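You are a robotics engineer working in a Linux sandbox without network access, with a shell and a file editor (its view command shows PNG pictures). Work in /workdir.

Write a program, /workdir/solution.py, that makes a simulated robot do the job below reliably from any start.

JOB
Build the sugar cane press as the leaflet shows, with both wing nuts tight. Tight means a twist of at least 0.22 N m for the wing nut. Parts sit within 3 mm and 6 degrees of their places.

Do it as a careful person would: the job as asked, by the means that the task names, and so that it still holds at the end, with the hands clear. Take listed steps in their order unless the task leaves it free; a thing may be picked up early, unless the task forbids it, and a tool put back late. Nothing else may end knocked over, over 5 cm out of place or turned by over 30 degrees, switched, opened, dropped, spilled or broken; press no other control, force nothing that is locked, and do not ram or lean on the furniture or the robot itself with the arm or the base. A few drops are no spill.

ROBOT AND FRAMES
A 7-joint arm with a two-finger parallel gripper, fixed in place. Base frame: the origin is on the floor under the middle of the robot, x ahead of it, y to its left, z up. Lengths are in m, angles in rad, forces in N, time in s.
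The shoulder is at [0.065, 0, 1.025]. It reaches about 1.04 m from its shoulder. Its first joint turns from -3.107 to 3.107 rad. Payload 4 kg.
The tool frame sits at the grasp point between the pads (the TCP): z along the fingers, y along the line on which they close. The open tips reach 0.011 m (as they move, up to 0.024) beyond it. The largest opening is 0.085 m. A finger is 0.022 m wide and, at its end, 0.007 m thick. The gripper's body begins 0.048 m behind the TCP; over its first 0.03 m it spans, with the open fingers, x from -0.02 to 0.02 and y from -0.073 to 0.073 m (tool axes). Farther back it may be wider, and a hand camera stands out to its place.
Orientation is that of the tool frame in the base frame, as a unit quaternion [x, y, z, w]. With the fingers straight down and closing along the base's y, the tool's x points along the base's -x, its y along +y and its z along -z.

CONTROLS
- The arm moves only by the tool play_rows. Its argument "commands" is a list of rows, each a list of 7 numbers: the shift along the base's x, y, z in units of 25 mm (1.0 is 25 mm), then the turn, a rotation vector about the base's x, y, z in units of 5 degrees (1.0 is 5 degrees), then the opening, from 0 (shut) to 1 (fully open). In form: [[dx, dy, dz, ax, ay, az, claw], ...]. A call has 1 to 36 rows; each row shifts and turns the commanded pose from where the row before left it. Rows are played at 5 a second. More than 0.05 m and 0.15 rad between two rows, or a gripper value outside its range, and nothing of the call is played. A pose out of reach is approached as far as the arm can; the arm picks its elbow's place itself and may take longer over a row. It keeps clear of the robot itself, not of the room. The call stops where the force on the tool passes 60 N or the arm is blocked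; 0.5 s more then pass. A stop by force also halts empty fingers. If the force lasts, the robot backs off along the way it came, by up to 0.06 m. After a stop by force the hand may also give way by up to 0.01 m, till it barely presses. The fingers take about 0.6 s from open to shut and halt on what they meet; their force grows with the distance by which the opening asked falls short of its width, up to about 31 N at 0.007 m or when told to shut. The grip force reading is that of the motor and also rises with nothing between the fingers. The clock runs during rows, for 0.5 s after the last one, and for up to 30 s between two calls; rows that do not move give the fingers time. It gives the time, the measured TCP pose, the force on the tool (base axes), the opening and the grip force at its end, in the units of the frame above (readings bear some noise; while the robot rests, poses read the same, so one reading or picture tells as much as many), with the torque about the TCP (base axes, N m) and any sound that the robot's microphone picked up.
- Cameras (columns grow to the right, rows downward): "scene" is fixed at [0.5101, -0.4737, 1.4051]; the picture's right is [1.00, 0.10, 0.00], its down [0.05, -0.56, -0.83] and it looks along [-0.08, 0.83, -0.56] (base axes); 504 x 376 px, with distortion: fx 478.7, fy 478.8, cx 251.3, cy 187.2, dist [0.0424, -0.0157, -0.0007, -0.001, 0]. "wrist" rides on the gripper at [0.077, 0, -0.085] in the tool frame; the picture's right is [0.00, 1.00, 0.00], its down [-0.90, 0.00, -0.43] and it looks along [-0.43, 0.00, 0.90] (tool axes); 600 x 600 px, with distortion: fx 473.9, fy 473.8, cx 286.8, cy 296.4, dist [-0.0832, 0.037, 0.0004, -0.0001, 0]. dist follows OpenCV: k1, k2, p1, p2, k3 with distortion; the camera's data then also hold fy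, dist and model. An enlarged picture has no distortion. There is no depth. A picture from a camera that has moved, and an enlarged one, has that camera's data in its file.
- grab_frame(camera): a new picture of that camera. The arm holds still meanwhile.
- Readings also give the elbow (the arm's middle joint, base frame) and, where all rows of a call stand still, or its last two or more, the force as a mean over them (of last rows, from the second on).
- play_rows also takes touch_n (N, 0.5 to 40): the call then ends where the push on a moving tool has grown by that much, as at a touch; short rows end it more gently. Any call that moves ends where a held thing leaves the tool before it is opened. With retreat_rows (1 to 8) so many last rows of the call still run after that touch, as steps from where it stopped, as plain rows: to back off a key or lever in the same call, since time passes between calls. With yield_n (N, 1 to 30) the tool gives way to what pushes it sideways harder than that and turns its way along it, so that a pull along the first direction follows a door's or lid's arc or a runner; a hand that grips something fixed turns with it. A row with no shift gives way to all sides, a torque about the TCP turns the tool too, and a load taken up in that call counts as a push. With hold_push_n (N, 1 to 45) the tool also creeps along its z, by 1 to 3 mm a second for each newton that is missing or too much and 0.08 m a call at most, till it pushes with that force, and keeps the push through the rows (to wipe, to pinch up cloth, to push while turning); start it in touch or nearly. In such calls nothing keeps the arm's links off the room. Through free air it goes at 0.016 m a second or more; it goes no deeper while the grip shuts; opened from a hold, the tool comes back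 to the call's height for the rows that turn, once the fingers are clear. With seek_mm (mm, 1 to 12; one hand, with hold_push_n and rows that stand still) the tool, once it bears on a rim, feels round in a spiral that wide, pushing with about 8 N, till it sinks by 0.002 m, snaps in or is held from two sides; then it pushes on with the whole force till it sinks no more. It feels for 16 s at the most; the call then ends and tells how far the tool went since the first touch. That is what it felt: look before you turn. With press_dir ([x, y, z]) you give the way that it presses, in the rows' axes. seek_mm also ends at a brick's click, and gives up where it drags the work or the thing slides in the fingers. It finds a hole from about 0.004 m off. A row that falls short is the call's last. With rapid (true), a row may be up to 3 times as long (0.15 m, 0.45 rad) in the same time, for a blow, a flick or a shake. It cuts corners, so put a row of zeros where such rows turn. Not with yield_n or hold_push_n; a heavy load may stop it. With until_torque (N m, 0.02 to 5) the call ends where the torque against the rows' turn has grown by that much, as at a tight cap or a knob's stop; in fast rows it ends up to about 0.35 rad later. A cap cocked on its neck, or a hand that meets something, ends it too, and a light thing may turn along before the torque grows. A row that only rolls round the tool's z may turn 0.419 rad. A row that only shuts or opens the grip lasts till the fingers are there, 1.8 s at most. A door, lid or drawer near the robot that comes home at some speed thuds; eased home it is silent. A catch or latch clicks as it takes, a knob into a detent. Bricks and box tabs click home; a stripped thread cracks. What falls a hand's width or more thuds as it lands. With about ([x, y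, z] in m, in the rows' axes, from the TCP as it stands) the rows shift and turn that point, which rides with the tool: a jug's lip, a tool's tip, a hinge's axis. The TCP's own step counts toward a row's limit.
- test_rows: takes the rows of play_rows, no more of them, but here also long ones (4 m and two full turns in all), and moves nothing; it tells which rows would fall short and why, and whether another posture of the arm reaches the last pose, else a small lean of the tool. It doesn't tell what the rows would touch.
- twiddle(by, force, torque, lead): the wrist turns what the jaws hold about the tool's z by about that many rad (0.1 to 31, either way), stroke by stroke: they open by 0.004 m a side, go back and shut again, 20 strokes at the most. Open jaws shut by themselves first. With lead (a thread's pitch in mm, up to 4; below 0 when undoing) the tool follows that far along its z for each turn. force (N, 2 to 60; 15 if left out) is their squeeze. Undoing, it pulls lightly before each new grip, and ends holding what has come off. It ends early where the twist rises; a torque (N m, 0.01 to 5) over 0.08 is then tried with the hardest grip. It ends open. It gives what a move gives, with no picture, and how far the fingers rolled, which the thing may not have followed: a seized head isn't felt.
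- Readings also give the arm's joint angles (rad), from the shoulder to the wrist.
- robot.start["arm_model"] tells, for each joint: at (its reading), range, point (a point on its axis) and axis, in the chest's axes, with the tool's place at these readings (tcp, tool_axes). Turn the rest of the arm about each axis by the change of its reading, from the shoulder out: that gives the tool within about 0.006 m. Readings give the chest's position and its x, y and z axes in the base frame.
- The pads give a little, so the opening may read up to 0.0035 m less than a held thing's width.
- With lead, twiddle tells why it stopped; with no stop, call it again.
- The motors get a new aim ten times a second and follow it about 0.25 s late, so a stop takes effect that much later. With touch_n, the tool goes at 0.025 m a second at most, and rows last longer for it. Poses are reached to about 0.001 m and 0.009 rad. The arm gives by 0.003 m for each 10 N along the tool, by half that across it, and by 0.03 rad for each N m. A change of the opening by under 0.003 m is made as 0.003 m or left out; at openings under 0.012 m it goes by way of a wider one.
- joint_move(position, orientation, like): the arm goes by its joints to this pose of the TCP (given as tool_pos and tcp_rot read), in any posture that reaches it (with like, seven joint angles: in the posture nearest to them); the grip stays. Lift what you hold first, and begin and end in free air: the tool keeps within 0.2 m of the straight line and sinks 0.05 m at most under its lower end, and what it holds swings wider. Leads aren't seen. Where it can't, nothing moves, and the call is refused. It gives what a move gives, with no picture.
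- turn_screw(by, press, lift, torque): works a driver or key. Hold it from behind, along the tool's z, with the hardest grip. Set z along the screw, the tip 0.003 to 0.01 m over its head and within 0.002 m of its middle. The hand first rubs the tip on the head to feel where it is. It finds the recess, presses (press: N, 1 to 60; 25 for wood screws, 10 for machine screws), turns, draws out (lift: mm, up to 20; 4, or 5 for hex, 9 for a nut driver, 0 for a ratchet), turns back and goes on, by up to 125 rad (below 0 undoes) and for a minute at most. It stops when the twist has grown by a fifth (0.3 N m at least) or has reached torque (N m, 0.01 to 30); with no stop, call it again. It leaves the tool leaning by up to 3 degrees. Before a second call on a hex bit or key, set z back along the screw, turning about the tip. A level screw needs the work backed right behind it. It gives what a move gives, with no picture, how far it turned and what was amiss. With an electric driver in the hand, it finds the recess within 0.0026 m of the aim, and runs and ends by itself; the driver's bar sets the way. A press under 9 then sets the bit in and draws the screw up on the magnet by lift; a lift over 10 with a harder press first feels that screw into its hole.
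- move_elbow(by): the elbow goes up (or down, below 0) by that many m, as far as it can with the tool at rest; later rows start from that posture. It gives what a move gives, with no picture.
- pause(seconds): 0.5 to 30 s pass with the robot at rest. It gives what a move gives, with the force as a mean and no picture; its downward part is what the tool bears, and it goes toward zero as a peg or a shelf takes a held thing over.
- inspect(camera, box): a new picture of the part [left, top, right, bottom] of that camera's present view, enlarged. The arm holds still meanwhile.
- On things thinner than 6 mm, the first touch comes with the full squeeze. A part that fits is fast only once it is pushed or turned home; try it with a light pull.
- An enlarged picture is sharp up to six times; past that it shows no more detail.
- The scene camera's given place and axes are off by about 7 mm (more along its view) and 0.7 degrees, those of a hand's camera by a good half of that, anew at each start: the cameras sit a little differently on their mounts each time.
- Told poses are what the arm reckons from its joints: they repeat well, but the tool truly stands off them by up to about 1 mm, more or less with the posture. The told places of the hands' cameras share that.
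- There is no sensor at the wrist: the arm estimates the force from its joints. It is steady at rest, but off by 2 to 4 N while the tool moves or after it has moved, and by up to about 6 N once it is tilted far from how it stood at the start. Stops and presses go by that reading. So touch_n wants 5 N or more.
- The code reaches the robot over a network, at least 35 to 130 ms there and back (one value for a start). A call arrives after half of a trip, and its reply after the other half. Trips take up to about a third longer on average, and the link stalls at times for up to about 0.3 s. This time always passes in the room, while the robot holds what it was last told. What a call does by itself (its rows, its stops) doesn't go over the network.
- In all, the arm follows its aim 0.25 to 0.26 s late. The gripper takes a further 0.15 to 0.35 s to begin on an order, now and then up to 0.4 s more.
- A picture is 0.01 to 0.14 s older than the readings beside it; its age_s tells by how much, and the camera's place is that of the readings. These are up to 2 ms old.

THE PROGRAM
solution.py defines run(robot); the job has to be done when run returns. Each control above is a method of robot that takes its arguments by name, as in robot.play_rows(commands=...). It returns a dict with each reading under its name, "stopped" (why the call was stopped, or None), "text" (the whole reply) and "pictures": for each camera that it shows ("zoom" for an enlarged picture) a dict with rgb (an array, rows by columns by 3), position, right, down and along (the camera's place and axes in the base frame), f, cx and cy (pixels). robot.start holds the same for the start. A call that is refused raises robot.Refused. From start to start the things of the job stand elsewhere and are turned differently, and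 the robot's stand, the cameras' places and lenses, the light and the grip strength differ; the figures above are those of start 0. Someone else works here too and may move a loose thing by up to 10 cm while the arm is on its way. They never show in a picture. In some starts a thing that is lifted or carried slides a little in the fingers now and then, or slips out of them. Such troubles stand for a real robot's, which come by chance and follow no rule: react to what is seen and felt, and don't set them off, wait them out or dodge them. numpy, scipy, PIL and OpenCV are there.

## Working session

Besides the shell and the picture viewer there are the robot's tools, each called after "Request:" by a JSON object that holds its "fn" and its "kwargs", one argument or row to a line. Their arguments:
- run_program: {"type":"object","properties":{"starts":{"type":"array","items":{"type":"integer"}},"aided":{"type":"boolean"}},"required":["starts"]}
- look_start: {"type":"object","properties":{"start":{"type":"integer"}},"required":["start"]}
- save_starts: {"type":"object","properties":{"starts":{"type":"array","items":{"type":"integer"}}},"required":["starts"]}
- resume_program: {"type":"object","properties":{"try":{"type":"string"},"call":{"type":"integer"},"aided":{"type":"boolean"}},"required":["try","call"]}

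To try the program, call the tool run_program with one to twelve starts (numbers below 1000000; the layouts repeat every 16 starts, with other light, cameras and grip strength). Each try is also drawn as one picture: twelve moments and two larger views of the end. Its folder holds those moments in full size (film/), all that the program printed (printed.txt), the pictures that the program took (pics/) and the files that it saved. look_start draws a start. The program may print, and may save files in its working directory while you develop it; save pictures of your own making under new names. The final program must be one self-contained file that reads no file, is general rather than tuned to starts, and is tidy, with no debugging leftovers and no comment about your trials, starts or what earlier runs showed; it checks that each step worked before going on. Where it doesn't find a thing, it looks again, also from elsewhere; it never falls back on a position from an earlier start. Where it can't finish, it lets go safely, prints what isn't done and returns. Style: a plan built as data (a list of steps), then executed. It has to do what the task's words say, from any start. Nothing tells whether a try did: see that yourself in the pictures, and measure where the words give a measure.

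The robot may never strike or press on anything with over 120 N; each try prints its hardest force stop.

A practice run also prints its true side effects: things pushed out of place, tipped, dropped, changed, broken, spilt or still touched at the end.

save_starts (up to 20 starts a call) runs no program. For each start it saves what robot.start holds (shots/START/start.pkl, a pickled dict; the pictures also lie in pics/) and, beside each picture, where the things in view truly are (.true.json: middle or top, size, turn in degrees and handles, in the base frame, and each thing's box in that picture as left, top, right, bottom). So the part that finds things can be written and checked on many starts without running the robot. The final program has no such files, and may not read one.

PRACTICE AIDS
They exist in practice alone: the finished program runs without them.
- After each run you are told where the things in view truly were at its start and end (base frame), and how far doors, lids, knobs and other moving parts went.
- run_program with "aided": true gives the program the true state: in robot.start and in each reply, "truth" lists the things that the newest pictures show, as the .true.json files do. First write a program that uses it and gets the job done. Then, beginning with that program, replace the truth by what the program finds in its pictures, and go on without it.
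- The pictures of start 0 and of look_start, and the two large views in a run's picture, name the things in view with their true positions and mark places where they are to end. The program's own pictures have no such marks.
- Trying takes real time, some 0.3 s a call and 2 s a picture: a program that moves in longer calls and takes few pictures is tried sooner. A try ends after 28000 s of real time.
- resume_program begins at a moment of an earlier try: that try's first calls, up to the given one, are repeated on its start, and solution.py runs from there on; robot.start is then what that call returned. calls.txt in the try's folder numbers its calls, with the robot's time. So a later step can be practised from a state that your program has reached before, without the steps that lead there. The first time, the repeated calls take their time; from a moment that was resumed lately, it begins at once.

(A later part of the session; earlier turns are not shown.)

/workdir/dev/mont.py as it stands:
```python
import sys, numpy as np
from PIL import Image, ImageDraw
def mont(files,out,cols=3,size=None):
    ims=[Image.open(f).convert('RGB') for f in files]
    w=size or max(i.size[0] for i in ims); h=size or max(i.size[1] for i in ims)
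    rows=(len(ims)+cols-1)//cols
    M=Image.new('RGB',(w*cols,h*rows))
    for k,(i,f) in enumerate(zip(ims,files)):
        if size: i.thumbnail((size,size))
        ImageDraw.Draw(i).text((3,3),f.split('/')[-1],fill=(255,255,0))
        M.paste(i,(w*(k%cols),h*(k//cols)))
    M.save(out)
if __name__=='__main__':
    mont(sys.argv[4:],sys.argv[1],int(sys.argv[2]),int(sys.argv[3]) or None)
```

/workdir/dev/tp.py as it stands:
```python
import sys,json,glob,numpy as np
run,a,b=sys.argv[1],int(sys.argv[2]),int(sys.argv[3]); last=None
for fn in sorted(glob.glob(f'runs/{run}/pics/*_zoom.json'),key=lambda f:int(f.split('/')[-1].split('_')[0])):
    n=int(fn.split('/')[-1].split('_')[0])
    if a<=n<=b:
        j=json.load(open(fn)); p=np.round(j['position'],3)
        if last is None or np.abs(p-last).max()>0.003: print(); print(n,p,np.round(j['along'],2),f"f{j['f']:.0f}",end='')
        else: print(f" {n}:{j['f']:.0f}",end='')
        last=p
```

View /tmp/m1.png

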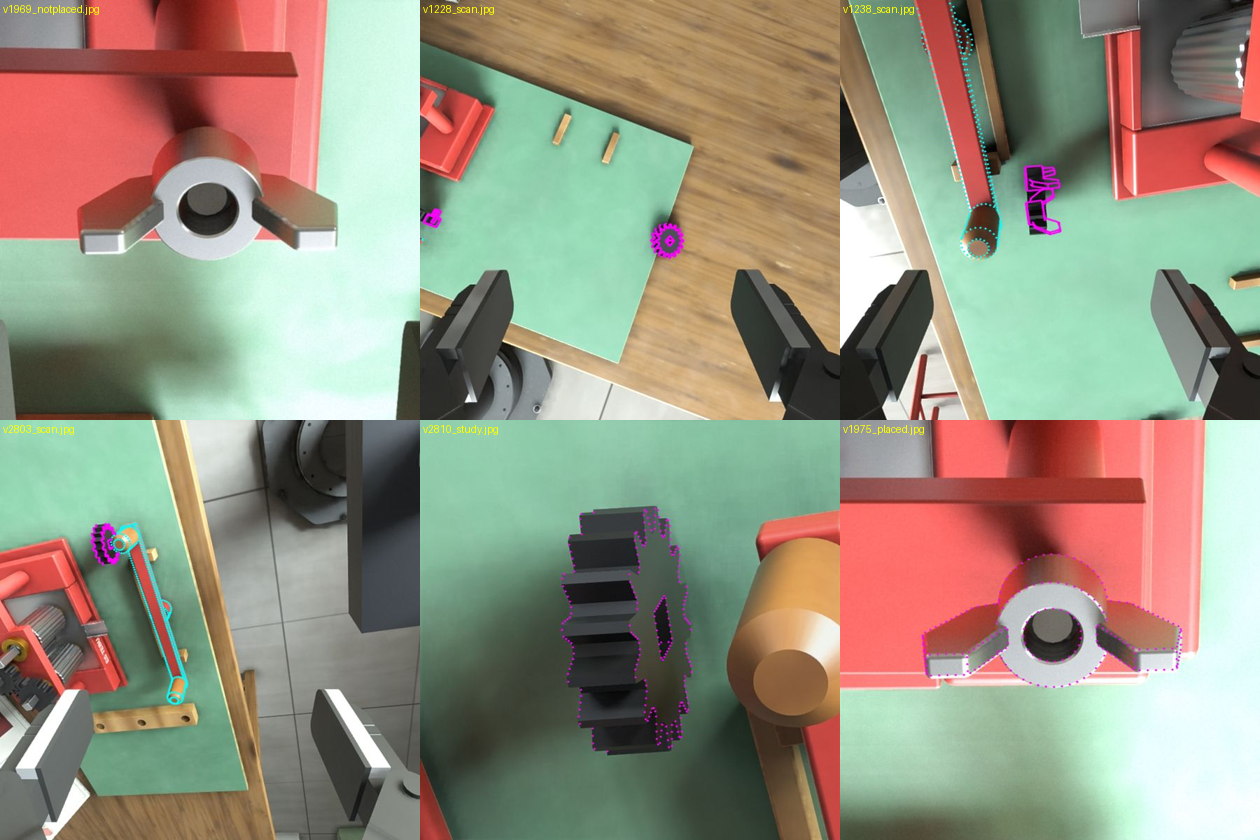

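```bash
cd /workdir; cat src/60_scout.py
```

```text
# ---------------------------------------------------------------- finding things
USUAL_TABLE_HEIGHT = 0.75


def sample(image, pixels):
    """The picture's values at these pixels, zero outside it."""
    flat = np.clip(pixels, -9, 9999).astype(np.float32).reshape(-1, pixels.shape[-2], 2)
    return cv2.remap(image.astype(np.float32), flat, None, cv2.INTER_LINEAR).reshape(pixels.shape[:-1])


def straightened(picture):
    K = np.array([[picture["f"], 0, picture["cx"]], [0, picture["f"], picture["cy"]], [0, 0, 1]])
    return View(dict(picture, rgb=cv2.undistort(picture["rgb"], K, np.array(picture["dist"]))), Camera())


def find_board(views, height=USUAL_TABLE_HEIGHT):
    """The rectangle of the board's size, within reach, that holds the most green; None if it is not the board."""
    cell, best = 0.0065, (0.0, None)
    size = np.round((SHAPES["board"].high - SHAPES["board"].low)[:2] / cell).astype(int)
    line = np.arange(-1.1, 1.1, cell)
    grid = np.stack([*np.meshgrid(line, line), np.full((len(line), len(line)), height)], -1)
    green = np.max([sample(np.isin(v.colours, (GREEN, GREENISH)), v.project(grid)) for v in views], 0)
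    for yaw in np.arange(0, 180, 1.0) * DEG:
        share = cv2.blur(sample(green, ((grid @ rz(yaw).T)[..., :2] - line[0]) / cell), tuple(size.tolist()))
        share *= norm(grid[..., :2], axis=-1) < 0.72
        at = np.unravel_index(share.argmax(), share.shape)
        if share[at] > best[0]:
            best = share[at], pose(rz(yaw) @ grid[at], rz(yaw + np.pi * (grid[at][1] < 0)))
    board = fit(Thing("board", best[1]), views, (12, 8, 5), sure=RESTING) if best[0] > 0.4 else None
    return board if board and board.score > REAL else None


def find_leaflet(board, views):
    """The bright sheet that leans behind the board; None if there is none."""
    sheet = SHAPES["leaflet"].solids[0]
    rim = along_loop(sheet.loops[0], 0.035)[0]
    inward = 0.013 * unit(sheet.loops[0].mean(0) - rim)
    rings = [apply(sheet.frame, np.c_[rim + side * inward, np.zeros(len(rim))]) for side in (1, -1)]
    places = np.stack(np.meshgrid(np.arange(-0.6, 0.6, 0.014), np.arange(0.15, 0.45, 0.012), -BOARD_THICKNESS), -1)
    places, bright, best = places.reshape(-1, 1, 3), [chroma(v.rgb)[2] for v in views], (0.12, None)
    for yaw in np.arange(-30, 31, 4) * DEG:
        marks = 0
        for view, image in zip(views, bright):
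            inner, outer = (view.project(apply(board.T, places + ring @ rz(yaw).T)) for ring in rings)
            step = np.clip(sample(image, inner) - sample(image, outer), -0.2, 0.5)
            marks = marks + (step * view.shows(outer) * sample(view.colours == GREY, inner)).mean(1)
        if marks.max() > best[0]:
            best = marks.max(), board.T @ pose(places[marks.argmax(), 0], rz(yaw))
    return None if best[1] is None else fit(Thing("leaflet", best[1]), views, (16, 10), sure=RESTING)


def find_table_edge(board, views):
    """How far in front of the board's middle the table ends."""
    reach = np.arange(0.185, 0.45, 0.002)
    grid = apply(board.T, np.stack(np.meshgrid(np.linspace(-0.4, 0.4, 40), -reach, -BOARD_THICKNESS), -1)[:, :, 0])
    wood = np.sum([sample(v.colours == WOOD, v.project(grid)).sum(1) for v in views], 0)
    return reach[np.argmax(np.r_[wood[:-1] < 0.5 * wood[:5].max(), True])]


# For each kind: its colours, the main one first, and how it may lie, as (tilts, count of yaws, spins) in degrees.
COLOURS = {"base": (RED, GREY), "plate": (RED,), "bar": (RED, WOOD), "bush": (BRASS,), "gear": (GREY,),
           "roller": (GREY, GREENISH), "nut": (GREY, GREENISH)}
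STEADY_TILTS = {"bush": (0, 68, 90, 180), "roller": (0, 90), "gear": (0, 90, 180), "nut": (0, 90, 125), "bar": (0, 90)}
STANCES = {
    "base": [((0,), 60, (0,))],
    "plate": [((0,), 60, (0,)), ((20, 40, 65), 40, (0, 90, 180))],
    "bar": [((0, 93), 60, (0,)), ((45, 135, 180), 40, (0,))],
    "bush": [((0, 180), 1, (0,)), ((25, 45, 68, 90, 115, 150), 18, (0,))],
    "roller": [((0,), 1, (0, 30, 60)), ((15, 30, 45, 60, 75, 90, 105), 40, (0,))],
    "gear": [((0,), 1, (0, 6, 11, 17)), ((15, 28, 45, 65, 90), 15, (0, 7.5, 15))],
    "nut": [((0, 180), 1, range(0, 180, 12)), ((25, 50, 72, 90, 110, 130), 24, (0, 22, -22, 55, -55, 90))],
}


@lru_cache(None)
def stances(kind):
    """The rotations in which such a thing is looked for, and the height of its middle in each."""
    shape = SHAPES[kind]
    turns = np.array([rz(2 * np.pi * k / yaws) @ rx(tilt * DEG) @ rz(spin * DEG) for tilts, yaws, spins in STANCES[kind]
                      for tilt in tilts for k in range(yaws) for spin in spins])
    return turns, ((shape.middle - shape.points) @ turns[:, 2].T).max(0)


@lru_cache(None)
def sketch(kind, side):
    """Some edges that such a thing shows to that side, measured from its middle."""
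    shape = SHAPES[kind]
    eye = shape.middle + 0.4 * unit(np.array(side, float))
    p, t = shape.lines(eye)
    shown = np.flatnonzero(~shape.hides(p, eye) & (np.abs((t * unit(p - eye)).sum(1)) < 0.9))
    shown = shown[np.linspace(0, len(shown) - 1, 110).astype(int)]
    return p[shown] - shape.middle, t[shown]


def guesses(view, kind, pixel, ground, count):
    """The poses near that pixel in which the picture's edges look most like such a thing."""
    shape, window, bins = SHAPES[kind], 13, 8
    gx, gy, shrink = view.slopes(shape.radius / 20 / view.pixel_size(view.on_plane(pixel, ground + 0.02)))
    angles = np.arange(bins) * np.pi / bins
    maps = np.array([edge_strength(gx, gy, np.cos(a), np.sin(a))[0] for a in angles])
    tinted = cv2.warpAffine(np.isin(view.colours, COLOURS[kind]).astype(np.float32), np.eye(2, 3) / shrink, gx.shape[1::-1])
    maps = (maps - 0.5 * maps.mean(0) + 0.3) * cv2.dilate(cv2.blur(tinted, (2, 2)), np.ones((3, 3)))
    pad, side = 4 * window, 2 * window + 1
    tiles = np.lib.stride_tricks.sliding_window_view(np.pad(maps, [(0, 0), (pad, pad), (pad, pad)]), (side, side), (1, 2))
    found = []
    for R, height in zip(*stances(kind)):
        middle = view.on_plane(pixel, ground + height)
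        p, t = sketch(kind, tuple(np.round(5 * unit(view.eye - middle) @ R).astype(int)))
        at, normal = view.normals(middle + p @ R.T, t @ R.T)
        x, y = np.clip(np.round(at / shrink).astype(int) + pad - window, 0, np.array(tiles.shape[2:0:-1]) - 1).T
        marks = tiles[np.round(np.arctan2(normal[:, 1], normal[:, 0]) * bins / np.pi).astype(int) % bins, y, x].mean(0)
        shift = (np.array(np.unravel_index(marks.argmax(), marks.shape))[::-1] - window) * shrink
        found.append((marks.max(), pose(view.on_plane(pixel + shift, ground + height) - R @ shape.middle, R)))
    found.sort(key=lambda guess: -guess[0])
    chosen = []
    for _, T in found[:12 * count]:
        if len(chosen) < count and all(norm(rotvec(T @ inv(other))) > 20 * DEG for other in chosen):
            chosen.append(T)
    return chosen


def filling(view, thing, others, fussy=True):
    """How well its colour fills the thing's outline and stays out of a band round it, and the share of it in sight."""
    at = view.project(thing.points)
    cell = thing.shape.radius / 24 / view.pixel_size(thing.middle)
    grid = np.stack(np.meshgrid(*[np.arange(a - 4 * cell, b + 4 * cell, cell)[:150] for a, b in zip(at.min(0), at.max(0))]), -1)
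    pixels, low = grid.reshape(-1, 2), thing.middle[2] - thing.shape.radius
    own = view.covered(pixels, [thing], low).reshape(grid.shape[:2]).astype(np.uint8)
    band = cv2.dilate(own, np.ones((7, 7))) > cv2.dilate(own, np.ones((3, 3)))
    own, band, shown = own.ravel() > 0, band.ravel(), view.shows(pixels)
    blockers = [t for t in [view.hand, *others] if t is not None]
    alike = [t for t in others if COLOURS[thing.kind][0] in COLOURS.get(t.kind, ())]
    seen = own & shown & ~view.covered(pixels, blockers, thing.middle[2])
    band &= shown & ~view.covered(pixels, blockers[:1] + alike, low)
    if not seen.any():
        return 0.0, 0.0
    colour = view.colours[tuple(np.clip(pixels.astype(int)[:, ::-1], 0, np.array(view.colours.shape) - 1).T)]
    spilt = (colour[band] == COLOURS[thing.kind][0]).sum() / max(band.sum(), 1)
    fill = min(np.isin(colour[seen], COLOURS[thing.kind]).mean(), 4 * (colour[seen] == COLOURS[thing.kind][0]).mean())
    return fill - 0.6 * fussy * spilt, seen.sum() / own.sum()


def likeness(view, thing, others=()):
    """From 0 to 1: how well the picture bears out a fitted thing, by its edges and its colour."""
    fill, shown = filling(view, thing, others)
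    return thing.score * max(fill, 0.01) * min(1, shown / 0.6)


def search(views, kind, pixel, ground, others, also=()):
    """The best pose for such a thing near that pixel of the first view; its merit is 0.3 or more if it is real."""
    r = SHAPES[kind].radius / MM

    def fitted(T, reaches):
        sure = FREE if len(views) > 1 else SINGLE_VIEW if r < 80 else LEVEL if tilt_of(T) < DEG else FREE
        return fit(Thing(kind, T), views, reaches, others, sure)

    found = [fitted(T, (r / 5, r / 10)) for T in [*also, *guesses(views[0], kind, pixel, ground, 7)]]
    found = [fitted(thing.T, (min(r / 10, 4), min(r / 16, 2))) for thing in sorted(found, key=lambda thing: -thing.score)[:3]]
    for thing in found:
        steady = min(abs(tilt_of(thing.T) / DEG - tilt) for tilt in STEADY_TILTS.get(kind, (0,))) < 7
        edge_on = kind == "gear" and abs(unit(views[0].eye - thing.middle) @ thing.T[:3, 2]) < 0.12
        thing.merit = np.mean([likeness(view, thing, others) for view in views]) * (0 if edge_on else 1 if steady else 0.8)
    return max(found, key=lambda thing: thing.merit)


def aimed(arm, point, direction, distance, heading):
    """The tool's pose from which the hand camera sees the point along about that direction."""
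    level, eye = rz(heading) @ DOWN, point - distance * direction
    for _ in range(5):
        R = swing(level @ arm.mount[:3, 2], unit(point - eye)) @ level
        T = arm.within_reach(pose(eye - R @ arm.mount[:3, 3], R))
        eye = (T @ arm.mount)[:3, 3]
    return T


def vantage(arm, bench, point, direction, distance):
    """The handiest pose for looking at the point along that direction, or None."""
    direction, options = unit(np.array(direction, float)), []
    for heading in np.arange(0, 360, 20) * DEG:
        T = aimed(arm, point, direction, distance, heading)
        if arm.reaches(T):
            q, astray = arm.joints(T), norm((T @ arm.mount)[:3, 3] - point + distance * direction)
            options.append((20 * astray + 0.25 * abs(q[6] - arm.q[6]) + 0.1 * q[6] ** 2 + (q[5] - 1.1) ** 2
                            + tilt_of(T @ pose(R=DOWN)) ** 2, T))
    options.sort(key=lambda option: option[0])
    return next((T for _, T in options if bench.hand_room(T, OPEN) > 0.02), None)


def sharpen(thing, views, others, board):
    """Fits the thing closely in each of the turns in which it looks nearly the same, and keeps the likeliest."""
    r, best = thing.shape.radius / MM, []
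    reaches = (10, 5, 2.5, 1.2) if r > 80 else (min(r / 10, 3), 1.2)
    for turn in np.array(LOOKALIKES.get(thing.kind, (0,))) * DEG:
        change = turned(pose(), rx(turn), UP * 25 * MM) if thing.kind == "bar" else pose(R=rz(turn))
        best.append(fit(Thing(thing.kind, thing.T @ change), views, reaches, others))
    best = max(best, key=lambda option: option.score * (0.8 if board.distance(option.points).min() < -4 * MM else 1))
    flip = pose(UP * 2 * thing.shape.middle[2], ry(np.pi)) if thing.kind in ("gear", "plate") and best.T[2, 2] < 0 else pose()
    thing.T, thing.score = best.T @ flip, best.score


REAL, SHARP, CERTAIN = 0.22, 0.32, 0.4
LOOKALIKES = {"gear": (0, 22.5, 45, 67.5), "plate": (0, 180), "roller": (0, 30, 60), "bar": range(0, 360, 15)}
BASE_FEET = 0.0052
# Where to look for parts: a point on the board and the slant of the line of sight, both in the board's axes.
STATIONS = [((-0.36, 0.03), (0, 0.2)), ((0, 0.03), (0, 0.2)), ((0.36, 0.03), (0, 0.2)), ((0.3, 0.03), (0.5, 0.1)),
            ((0.03, 0.03), (-0.5, 0.15)), ((-0.3, 0.03), (-0.4, 0.1))]
FURTHER_STATIONS = [((x, y), (slant * side, 0.25)) for y, slant in ((-0.16, 0.55), (0.14, 0.3)) for side in (1, -1)
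                    for x in (-0.48 * side, -0.22 * side, 0.05 * side, 0.32 * side)]


class Scout:
    """Keeps the bench up to date from the hand camera's pictures."""

    def __init__(self, arm):
        self.arm, self.bench, self.phantoms, self.twist = arm, None, [], 0.0

    @property
    def base(self):
        return self.bench.built[0]

    def go(self, T, load=np.zeros((0, 3))):
        """Takes the hand to a pose, by a new way wherever it falls behind; tells whether it got there.

        With the hand empty, the elbow is righted on the way whenever it has drifted aside.
        """
        arm = self.arm
        for _ in range(5):
            way = route(arm, self.bench, T, load)
            for leg in (way[i:i + 12] for i in range(0, len(way), 12)):
                if arm.follow(*leg):
                    raise Trouble("the hand was stopped on its way")
                behind, by_mast = not arm.is_at(leg[-1]), max(arm.q[0], arm.joints(T)[0]) > MAST[0][1]
                drifted = abs(arm.q[2]) > 0.35 or arm.q[2] > 0.15 and by_mast
                if (drifted or behind) and not len(load) and self.bench.hand_room(arm.T, OPEN, 0.07) > 0.06:
                    arm.jump(arm.T)
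                if behind:
                    break
            else:
                return True
        return False

    def visit(self, stations):
        """Goes to each of the stations that can be reached without winding the arm round its stand."""
        for at, slant in stations:
            board = self.bench.board.T
            T = vantage(self.arm, self.bench, apply(board, [*at, 0]), board[:3, :3] @ rz(self.twist) @ [*slant, -1], 0.47)
            if T is not None and abs(self.arm.joints(T)[0]) < MOST_SWING:
                far = abs(wrap(self.arm.joints(T)[0] - self.arm.q[0])) > 0.7 and self.arm.T[2, 3] > self.bench.top + 0.34
                if not (far and self.arm.jump(T)):
                    self.go(T)
                yield

    def find_bench(self):
        """Finds the board and the leaflet roughly, with the scene camera or else with the hand's."""
        arm = self.arm
        T = turned(arm.T, rz(min(MAST[0][0] - arm.joints(arm.T)[0], 0)), arm.shoulder)
        arm.jump(shifted(T, UP * (USUAL_TABLE_HEIGHT + 0.37 - T[2, 3])))
        views = [straightened(arm.robot.start["pictures"]["scene"])]
        board = find_board(views)
        for azimuth in np.array([60, 20, -20, -60]) * DEG if board is None else ():
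            if arm.jump(tool_pose(arm.shoulder + rz(azimuth) @ [0.45, 0, 0.2], azimuth + np.pi / 2)):
                views.append(arm.look())
                board = find_board(views[1:])
        if board is None:
            raise Trouble("the board is not in sight")
        self.bench = Bench(board)
        self.bench.fixed += filter(None, [find_leaflet(board, views)])
        return views[0]

    def circle_base(self):
        """Pictures of the base from five sides."""
        arm, middle = self.arm, self.base.middle
        azimuth = np.arctan2(*(middle - arm.shoulder)[1::-1])
        for heading, pitch, side in ((50, -20, 1), (110, 10, -1), (180, 35, 1), (250, 10, 1), (310, -20, -1)):
            R = rz(azimuth + heading * DEG) @ ry(pitch * DEG) @ DOWN
            T = arm.within_reach(pose(middle + R @ ([0, side * 0.06, 0] - apply(arm.mount, [0, 0, 0.32])), R))
            if self.bench.hand_room(T, OPEN) > 0.01:
                self.go(T)
                yield arm.look(middle, 0.15)

    def get_bearings(self):
        """Finds the base, learns from it how the hand camera sits, and then places the board and the leaflet well."""
        scene, views, arm = self.find_bench(), [], self.arm
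        for _ in self.visit(STATIONS + FURTHER_STATIONS):
            if not views:
                arm.camera.balance(arm.look())
            views.append(self.scan((RED,)))
            self.bench.loose, self.bench.built = [], [t for t in self.bench.built if t.merit > CERTAIN]
            if self.bench.built and len(views) > 2:
                break
        else:
            raise Trouble("the base is not in sight")
        base = self.base
        round_base = list(self.circle_base())
        arm.mount = mean_pose(arm.told_mounts)
        calibrate(arm.camera, arm.mount, sight_fingers(arm.mount, views[:4]), base, round_base)
        found, reverse = (fit(Thing("base", base.T @ pose(R=rz(a))), round_base, (3, 1.5), sure=LEVEL) for a in (0, np.pi))
        if found.score < max(reverse.score, SHARP):
            self.twist += 100 * DEG
            raise Trouble("the pictures of the base do not agree")
        board = find_board(views, base.T[2, 3] - BASE_FEET) or self.bench.board
        leaflet = find_leaflet(board, views + [scene])
        self.bench = Bench(board)
        self.bench.fixed += filter(None, [leaflet])
        self.bench.built, self.bench.front = [base], find_table_edge(board, views)

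    def carry_press(self, T):
        change = T @ inv(self.base.T)
        for thing in self.bench.built:
            thing.T = change @ thing.T

    def track_base(self, view, held=()):
        """Moves the press to where the picture shows it, if that is close by; tells whether it is."""
        seen = fit(Thing("base", self.base.T), [view], (4, 2, 0.8), [*held, *self.bench.around(self.base)], RESTING)
        if seen.score > 0.4:
            self.carry_press(seen.T)
        return seen.score > 0.4

    def refind_base(self, view, held=()):
        """Looks for the press farther from where it stood."""
        was = self.base.T
        found = search([view], "base", view.project(self.base.middle), was[2, 3], list(held))
        self.carry_press(pose([*found.T[:2, 3], was[2, 3]], rz(yaw_of(was) + wrap(yaw_of(found.T) - yaw_of(was), np.pi))))
        if not self.track_base(view, held):
            self.carry_press(was)

    def watch_base(self, view):
        """Checks that the press still stands where it did, if the picture has it well in sight."""
        base, others = self.base, self.bench.around(self.base)
        if view.shows(view.project(base.points)).mean() > 0.6 and filling(view, base, [])[1] > 0.5:
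            seen = fit(Thing("base", base.T), [view], (4, 2), others, RESTING)
            if seen.score < 0.3 or norm(seen.middle - base.middle) > 3 * MM:
                self.refind_base(view)

    def look_down_at(self, point):
        T = vantage(self.arm, self.bench, point, [*(0.2 * unit((point - self.arm.shoulder)[:2])), -1], 0.36)
        if T is not None:
            self.go(T)
            self.scan()

    def survey(self, wanted):
        """Looks over the table, from more places if not all the wanted kinds turn up, and next time from other sides."""
        for n, _ in enumerate(self.visit(STATIONS + FURTHER_STATIONS)):
            self.scan()
            if n > 1:
                for doubtful in [t for t in self.bench.loose if t.merit < CERTAIN]:
                    with suppress(Trouble):
                        self.study(doubtful)
                if not Counter(wanted) - Counter(t.kind for t in self.bench.loose if t.merit >= CERTAIN):
                    self.twist = 0.0
                    return
        self.twist += 100 * DEG

    def close_in(self, thing):
        """Brings the camera to where it has a clear, near view of the thing."""
        arm, options, others = self.arm, [], self.bench.around(thing)
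        distance, points = 0.22 + 0.8 * thing.shape.radius, thing.points[::7]
        for azimuth in np.arange(0, 360, 45) * DEG:
            T = vantage(arm, self.bench, thing.middle, rz(azimuth) @ [0.45, 0, -1], distance)
            if T is not None:
                eye = (T @ arm.mount)[:3, 3]
                hidden = np.any([np.zeros(len(points))] + [t.hides(points, eye) for t in others], 0).mean()
                astray, q7 = abs(norm(eye - thing.middle) - distance), arm.joints(T)[6]
                options.append((5 * hidden + 10 * astray + 0.1 * abs(q7 - arm.q[6]) + tilt_of(T @ pose(R=DOWN)), azimuth, T))
        if not options:
            raise Trouble(f"there is no way to look at the {thing.kind}")
        self.go(min(options)[2])

    def look_closely(self, thing):
        """Enlarged pictures of the thing from either side of where the hand is."""
        arm, start, views = self.arm, self.arm.T, []
        for side in (-1, 1):
            shifts = (arm.within_reach(shifted(start, start[:3, 1] * side * d)) for d in (0.075, 0.05, 0.025))
            self.go(next((T for T in shifts if self.bench.hand_room(T, OPEN) > 0.015), start))
            views.append(arm.look(thing.middle, 1.3 * thing.shape.radius + 0.008))
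        return views

    def study(self, part):
        """Finds out exactly how a loose part lies; returns it, or what has been found in its place."""
        bench, middle, kind = self.bench, part.middle, part.kind
        self.close_in(part)
        self.scan()
        part = min((t for t in bench.loose if t.kind == kind), key=lambda t: norm(t.middle - middle), default=None)
        if part is None or norm(part.middle - middle) > max(0.03, part.shape.radius / 2):
            raise Trouble(f"the {kind} is not where it was seen")
        views, others = self.look_closely(part), bench.around(part)
        found = search(views, kind, views[0].project(part.middle), part.points[:, 2].min(), others, [part.T])
        sharpen(found, views, others, bench.board)
        vouched = found.merit > 0.8 * REAL or part.merit >= CERTAIN
        if found.score < SHARP * (1 if vouched else 1.45):
            bench.loose.remove(part)
            self.phantoms.append(middle)
            raise Trouble(f"what looked like a {kind} is none")
        part.T, part.score, part.merit = found.T, found.score, max(found.merit, CERTAIN)
        self.settle(part, part.middle + UP, 2.5 * MM)
        return part

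    def ground_at(self, view, pixel):
        """The height of whatever fixed or built thing lies behind this pixel."""
        ray = view.on_plane(pixel, self.bench.top + np.arange(40, -1, -1)[:, None] * 0.004)
        hit = np.min([t.distance(ray) for t in [self.bench.board] + self.bench.built], 0) < 2 * MM
        return ray[hit.argmax(), 2] if hit.any() else self.bench.top - BOARD_THICKNESS

    def settle(self, thing, eye, most):
        """Slides a thing along the line from the eye till it rests on the board or table, if it is that near to it."""
        points = thing.points
        on_board = self.bench.board.distance(points * [1, 1, 0] + UP * self.bench.board.middle[2]) < -0.5 * MM
        above = (points[:, 2] - self.bench.top + BOARD_THICKNESS * ~on_board).min()
        if -BOARD_THICKNESS - 2 * MM < above < most and thing.shape.radius < 0.08:
            ray = thing.middle - eye
            thing.T = shifted(thing.T, -ray * above / ray[2])

    def unexplained(self, view, colour):
        """Where on the table the picture, at half its size, has that colour and no known thing to account for it."""
        colours, bench = view.colours[::2, ::2], self.bench
        pixels = 2 * np.stack(np.meshgrid(*map(np.arange, colours.shape[::-1])), -1)
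        table = bench.top - BOARD_THICKNESS
        x, y, _ = np.moveaxis(apply(inv(bench.board.T), view.on_plane(pixels, table)), -1, 0)
        mask = (colours == colour) & (np.abs(x) < 0.75) & (y < 0.5) & (y > (4 if colour == GREY else -40) * MM - bench.front)
        if colour == GREY:
            top = cv2.morphologyEx(np.isin(colours, (GREEN, WOOD)).astype(np.uint8), cv2.MORPH_OPEN, np.ones((5, 5)))
            if top.any():
                cv2.fillConvexPoly(top, cv2.convexHull(cv2.findNonZero(top)), 1)
            mask &= cv2.erode(top, np.ones((3, 3))) > 0
        left = mask.astype(np.uint8)
        for things, margin in (([t for t in bench.things if colour in COLOURS.get(t.kind, ())], 3),
                               ([view.hand] + [t for t in bench.fixed if t.kind == "leaflet"], 11)):
            known = np.zeros(mask.shape, np.uint8)
            known[mask] = view.covered(pixels[mask], things, table - MM)
            left[cv2.dilate(known, np.ones((margin, margin))) > 0] = 0
        return left

    def identify(self, view, pixel, kinds):
        """The thing of one of these kinds that lies at this pixel, or None."""
        ground, found = self.ground_at(view, pixel), []
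        for kind in kinds:
            radius = SHAPES[kind].radius
            at = view.on_plane(pixel, ground + min(radius / 2, 0.03))
            close = view if radius > 0.08 else self.arm.look(at, 1.7 * radius)
            others = [t for t in self.bench.things if t is not self.bench.board and norm(t.middle - at) < t.shape.radius + 0.1]
            thing = search([close], kind, close.project(at), ground, others)
            self.settle(thing, close.eye, BOARD_THICKNESS + 2 * MM)
            twins = [t for t in others if t.kind in COLOURS
                     and (t.distance(thing.points).min() < -4 * MM or norm(t.middle - thing.middle) < 0.015)]
            doubted = any(norm(thing.middle - place) < 0.02 for place in self.phantoms)
            if thing.merit > (CERTAIN if doubted else REAL) and not twins:
                found.append(thing)
                if thing.merit > 2 * REAL:
                    break
        return max(found, key=lambda thing: thing.merit, default=None)

    def kinds_for(self, colour, area):
        """What a patch of that colour and area (mm^2) could be, the likeliest first."""
        if colour == RED:
            known = {t.kind for t in self.bench.things}
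            kinds = ("base", "plate") if area > 12000 else ("plate", "bar", "base") if area > 5000 else ("bar", "plate")
            return [kind for kind in kinds if kind not in known and area > 1200]
        if colour == BRASS:
            return ["bush"] if area > 120 else []
        return ["gear", "roller"] if area > 1100 else ["nut", "gear", "roller"] if area > 500 else ["nut"] * int(area > 60)

    def still_there(self, thing):
        view, others = self.arm.look(thing.middle, 1.7 * thing.shape.radius), self.bench.around(thing)
        seen = fit(Thing(thing.kind, thing.T), [view], (4, 2), others, STEADY)
        plain = seen.score * filling(view, seen, others)[0] > 0.7 * REAL or thing.merit >= CERTAIN and seen.score > 0.25
        return plain and norm(seen.middle - thing.middle) < 5 * MM

    def scan(self, colours=(RED, BRASS, GREY)):
        """Forgets loose things that are no longer where they were, and adds those that are new in sight."""
        view, bench = self.arm.look(), self.bench
        if bench.built and len(colours) > 1:
            self.watch_base(view)
        for thing in list(bench.loose):
            if view.shows(view.project(thing.middle)):
                fill, shown = filling(view, thing, bench.around(thing), thing.merit < CERTAIN)
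                if shown > (0.7 if thing.merit >= CERTAIN else 0.5) and fill < 0.6 and not self.still_there(thing):
                    bench.loose.remove(thing)
        for colour in colours:
            tried, mask = np.zeros(view.colours[::2, ::2].shape, np.uint8), self.unexplained(view, colour)
            for _ in range(25):
                blobs = cv2.morphologyEx(mask * (1 - tried), cv2.MORPH_OPEN, np.ones((2, 2)))
                blobs = cv2.morphologyEx(blobs, cv2.MORPH_CLOSE, np.ones((3, 3)))
                count, labels, stats, middles = cv2.connectedComponentsWithStats(blobs)
                if count == 1:
                    break
                k = 1 + stats[1:, 4].argmax()
                cell = 2 * view.pixel_size(view.on_plane(2 * middles[k], bench.top)) / MM
                spots = np.argwhere(labels == k)[:, ::-1]
                span = {RED: 150, BRASS: 18, GREY: 35}[colour] / cell
                for _ in range(6):
                    centre = spots[norm(spots - middles[k], axis=1).argmin()]
                    middles[k] = spots[norm(spots - centre, axis=1) < span].mean(0)
                kinds = self.kinds_for(colour, stats[k, 4] * cell ** 2)
                thing = self.identify(view, 2 * middles[k], kinds)
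                if thing:
                    (bench.built if thing.kind == "base" else bench.loose).append(thing)
                    mask = self.unexplained(view, colour)
                else:
                    tried[tuple(spots[norm(spots - middles[k], axis=1) < 1.3 * span].T[::-1])] = 1
        return view
```

```bash
cd /workdir; python3 dev/mont.py /tmp/m2.png 4 380 runs/082_start147/pics/{331,335,338,345,393,410,416,439,473,489,495,505}_zoom.png; python3 dev/tp.py 082_start147 325 340 | head -20; grep -n -c inspect runs/082_start147/calls.txt; cat runs/082_start147/pics/338_zoom.json | head -c 600
```

```text
325 [0.192 0.643 1.006] [-0.12 -0.42 -0.9 ] f684 331:578
335 [0.461 0.395 1.155] [-0.23 -0.36 -0.9 ] f577 336:944
338 [0.462 0.395 1.07 ] [-0.24 -0.36 -0.9 ] f576 339:719461
{"position": [0.4617, 0.3946, 1.0698], "right": [0.8285, -0.5599, -0.0011], "down": [-0.5049, -0.748, 0.4307], "along": [-0.2419, -0.3563, -0.9025], "f": 575.5, "cx": 298.9, "cy": 299.4, "age_s": 0.026}
```

View /tmp/m2.png

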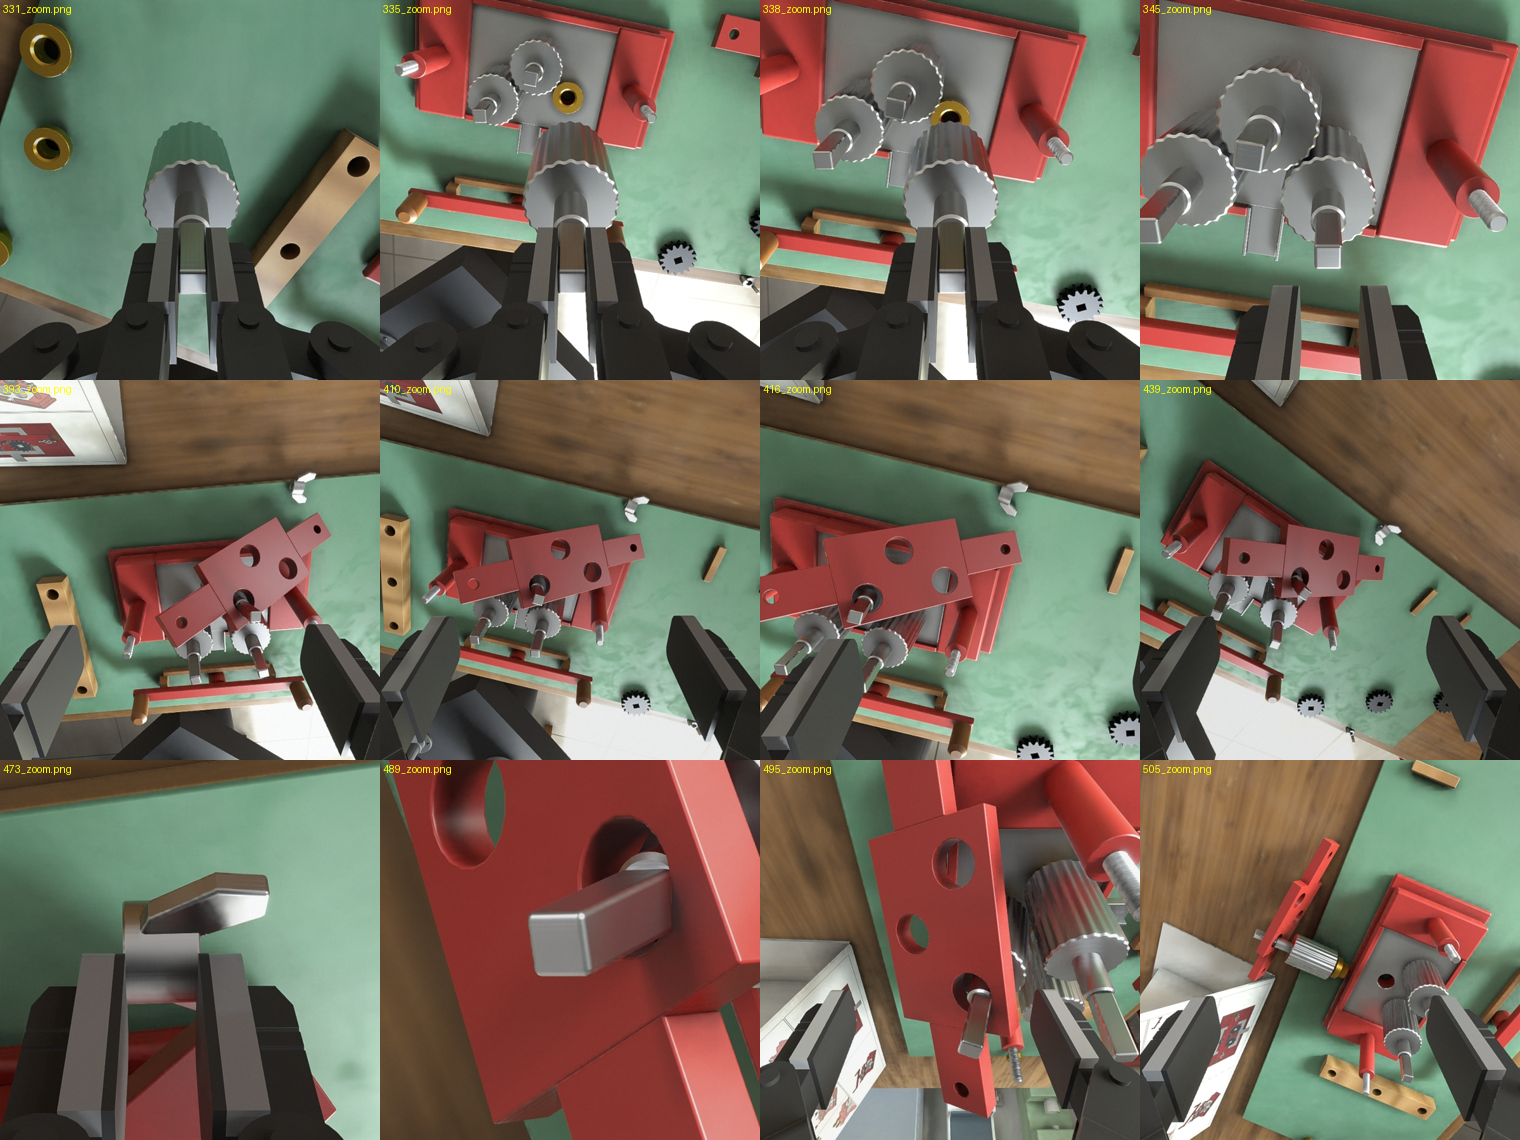

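```bash
cd /workdir; cat src/70_handler.py
```

```text
# ---------------------------------------------------------------- taking and putting down
class Handler:
    """Takes loose parts, carries them and puts them down."""

    def __init__(self, arm, scout):
        self.arm, self.scout = arm, scout
        self.held, self.width, self.doubts = None, 0.0, []

    @property
    def bench(self):
        return self.scout.bench

    @property
    def load(self):
        """The held part where it is now."""
        return Thing(self.held.kind, self.arm.T @ self.held.T)

    @property
    def grip(self):
        return Grip(inv(self.held.T), self.width)

    def check_hold(self):
        if self.held and abs(self.arm.gap - self.width + 1 * MM) > 4 * MM:
            kind, self.held = self.held.kind, None
            raise Trouble(f"the {kind} is not in the fingers")

    def move(self, *poses, **options):
        stopped = self.arm.follow(*poses, **options)
        self.check_hold()
        if stopped and "touch_n" not in options:
            raise Trouble("the hand was stopped on its way")

    def travel(self, T):
        try:
            arrived = self.scout.go(T, self.held.points[::3]) if self.held else self.scout.go(T)
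        finally:
            self.check_hold()
        if not arrived:
            raise Trouble("the arm does not reach where it has to go")

    def tool_at(self, S, rise):
        """The tool's pose that holds the part that far above pose S."""
        S = shifted(S, UP * rise)
        return self.arm.leaning(S @ self.grip.T, S[:3, 3], 0.0)

    def picture(self, thing):
        return self.arm.look(thing.middle, 1.25 * thing.shape.radius + 0.005)

    def sight_load(self):
        """Sees how the part sits in the fingers: as before, slid down or swung about the pads. Tells whether it has moved."""
        view = self.picture(self.load)
        T, load = self.arm.T, self.load
        pads = apply(T, UP * (fingertip(self.width) - 7 * MM))
        options = [fit(self.load, [view], (2, 1.2, 0.8), sure=HELD)]
        pivot, step = (load.T[:3, 2], 5 * DEG) if load.kind == "bar" else (T[:3, 1], 12 * DEG)
        for angle in np.arange(-6, 7) * step if norm(load.middle - pads) > 0.02 else (0,):
            swung = Thing(load.kind, turned(load.T, rot(pivot * angle), pads))
            slips = [turn * np.r_[np.cross(axis, swung.middle - pads), axis] for turn, axis in zip((0.03, 0.15, 0.03), T[:3, :3].T)]
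            slips.append(np.r_[way_out(T), 0, 0, 0] * 3 * MM * (load.kind != "bar"))
            options.append(fit(swung, [view], (6, 3, 1.5, 0.8), sure=HELD, slips=slips))
        seen = max(options, key=lambda thing: likeness(view, thing) * (1.4 if thing is options[0] else 1))
        self.held.T = inv(T) @ seen.T
        return norm(seen.points - load.points, axis=1).max() > 8 * MM

    def lift_clear(self):
        """Lifts the held part off whatever of the press reaches into it."""
        load, press = self.load, np.concatenate([t.points for t in self.bench.built])
        flat = apply(inv(load.T), press)[:, :2]
        within = ((flat > load.shape.low[:2]) & (flat < load.shape.high[:2])).all(1)
        rise = press[within, 2].max(initial=0) + 0.008 - load.points[:, 2].min()
        if rise > 0 and tilt_of(load.T) < 20 * DEG:
            self.move(self.tool_at(load.T, rise), step=0.006)

    def reach_round(self, part, grip):
        """Brings the open fingers round a part, with a last look at it on the way; returns the pose aimed at."""
        arm, bench = self.arm, self.bench
        arm.asked_gap = grip.opening
        T = part.T @ grip.T
        out = way_out(T)
        self.travel(arm.within_reach(shifted(T, out * 0.035)))
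        view = self.picture(part)
        seen = fit(Thing(part.kind, part.T), [view], (4, 2, 1.2), bench.around(part), STEADY)
        ray, weights = unit(seen.middle - view.eye), np.array([1, 1, 36])
        seen.T = shifted(seen.T, -ray * ((seen.middle - part.middle) * weights @ ray) / (ray * weights @ ray))
        if seen.score < 0.5 * part.score or norm(seen.middle - part.middle) > 4 * MM:
            raise Trouble(f"the {part.kind} is not where it was seen")
        pads = apply(T, UP * fingertip(grip.width))
        shift = apply(seen.T @ inv(part.T), pads) - pads
        T, part.T = shifted(T, shift), shifted(part.T, shift)
        self.move(arm.within_reach(shifted(T, out * 0.014)), step=0.012)
        self.move(T, step=0.003, touch_n=8)
        if (arm.T - T)[:3, 3] @ out > 3 * MM:
            raise Trouble(f"the fingers met something beside the {part.kind}")
        return T

    def pick(self, part, grip):
        arm, bench, T = self.arm, self.bench, self.reach_round(part, grip)
        out = way_out(T)
        bench.loose.remove(part)
        if bench.hand_room(shifted(T, -out * 0.8 * MM), grip.width) < 0:
            growth = (fingertip(grip.width) - fingertip(grip.opening)) * -T[2, 2]
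            self.move(shifted(T, -out * (growth + 3 * MM)), step=0.001, touch_n=6)
            self.move(shifted(arm.T, out * (growth + 0.3 * MM)))
        arm.grip(0)
        centred = shifted(part.T, T[:3, 1] * (T[:3, 1] @ (arm.T - T)[:3, 3]))
        self.held, self.width = Thing(part.kind, inv(arm.T) @ centred), grip.width
        self.check_hold()
        for low, step in zip(way_inward(arm, bench, self.load), (0.006, 0.012)):
            self.move(low, step=step)
        self.move(arm.within_reach(shifted(arm.T, out * 0.012)), step=0.006)
        self.move(arm.within_reach(shifted(arm.T, out * 0.024)), step=0.012)
        lever = norm((part.middle - apply(T, UP * fingertip(grip.width)))[:2])
        if lever > 0.025:
            self.move(*column(arm, arm.T, arm.T[2, 3] + 1.6 * lever), step=0.01)
        self.sight_load()
        self.lift_clear()

    def draw_off(self):
        arm = self.arm
        self.move(arm.within_reach(shifted(arm.T, way_out(arm.T) * 0.012)), step=0.006)
        self.move(arm.within_reach(shifted(arm.T, way_out(arm.T) * 0.035)), step=0.018)

    def release(self):
        """Lets go; with the hand on its side, the lower finger is slowly drawn out from under the part."""
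        arm, self.held = self.arm, None
        aside = way_from_under(arm.T)
        if aside.any():
            self.move(shifted(arm.T, -UP * MM))
        arm.grip(self.width + 2 * PLAYS[-1])
        if aside.any():
            self.move(shifted(arm.T, aside + UP * 2.5 * MM), step=0.002)
        self.draw_off()

    def put_down(self, *ups):
        """Puts the held part on a free place of the board, with the first of these sides up for which there is one."""
        arm, bench, kind = self.arm, self.bench, self.held.kind
        for _ in range(3):
            spots = free_spots(arm, bench, self.load.middle)
            P = next((P for up in ups if (P := resting(arm, bench, kind, self.grip, up, spots)) is not None), None)
            if P is None:
                raise Trouble(f"there is no place to put the {kind} down")
            self.travel(arm.within_reach(shifted(P @ self.grip.T, UP * 0.025)))
            if not self.sight_load():
                break
        self.move(self.tool_at(P, 8 * MM), step=0.01)
        self.move(self.tool_at(P, -3 * MM), step=0.0015, touch_n=6)
        self.release()
        part = Thing(kind, pose([*P[:2, 3], bench.top], rz(yaw_of(P))) if tilt_of(P) < 45 * DEG else P)
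        bench.loose.append(part)
        return part

    def set_aside(self):
        """Puts the held part down upright, or else in any way in which it can rest."""
        self.lift_clear()
        self.sight_load()
        self.put_down(*(up for _, up in sorted(rests(self.held.kind, self.grip.T), key=lambda rest: rest[0])),
                      -self.grip.T[:3, 2])

    def failures_at(self, part):
        return sum(norm(part.middle - place) < 0.02 for place in self.doubts)

    def choose(self, kind):
        """The loose part of this kind that lies on the press, or else the one that looks the easiest to take."""
        def bother(part):
            on_press = part.points[:, 2].min() > self.bench.top + 6 * MM and self.scout.base.distance(part.points).min() < 0.1
            return (2 * self.failures_at(part) + tilt_of(part.T) + norm(part.middle - self.scout.base.middle)
                    + 2 * (part.merit < CERTAIN) - 4 * on_press)
        return min((t for t in self.bench.loose if t.kind == kind), key=bother, default=None)

    def make_room(self, part):
        """Moves a loose part that lies close to this one elsewhere; tells whether there was one that could be moved."""
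        gaps = {other: other.distance(part.points).min() for other in self.bench.loose if other is not part}
        for other in sorted(gaps, key=gaps.get):
            if gaps[other] < 0.04 and other in self.bench.loose:
                other = self.scout.study(other)
                self.bench.awkward.append(other.middle)
                if plan := plan_taking(self.arm, self.bench, other, None):
                    self.pick(other, plan[0])
                    self.put_down(plan[1])
                    return True
        return False

    def drag(self, part):
        """Draws a part that is hemmed in a little way toward more room; tells whether there was a way to."""
        arm, plan = self.arm, plan_dragging(self.arm, self.bench, part)
        if plan:
            grip, shift = plan
            self.bench.awkward.append(part.middle)
            start = self.reach_round(part, grip)
            arm.grip(0)
            self.move(shifted(start, shift + UP * MM), step=0.005, touch_n=12)
            part.T, self.width = shifted(part.T, (arm.T - start)[:3, 3]), grip.width
            self.release()
        return bool(plan)

    def fetch(self, kind, seat):
        """Ends holding a part of this kind in a grip that suits the seat, having regripped it as often as need be."""
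        part = self.choose(kind)
        if part is None:
            raise Trouble(f"no {kind} is in sight")
        for _ in range(6):
            self.arm.asked_gap = OPEN
            self.doubts.append(part.middle)
            stood, part = tilt_of(part.T) < 10 * DEG, self.scout.study(part)
            plan = plan_taking(self.arm, self.bench, part, seat)
            if plan is None:
                if self.failures_at(part) > 1 and (self.make_room(part) or self.drag(part)):
                    continue
                raise Trouble(f"there is no way to take the {kind}")
            grip, up = plan
            self.pick(part, grip)
            self.doubts.pop()
            if up is None:
                return
            if stood:
                self.bench.awkward.append(part.middle)
            part = self.put_down(up)
        raise Trouble(f"the {kind} won't stand upright")
```

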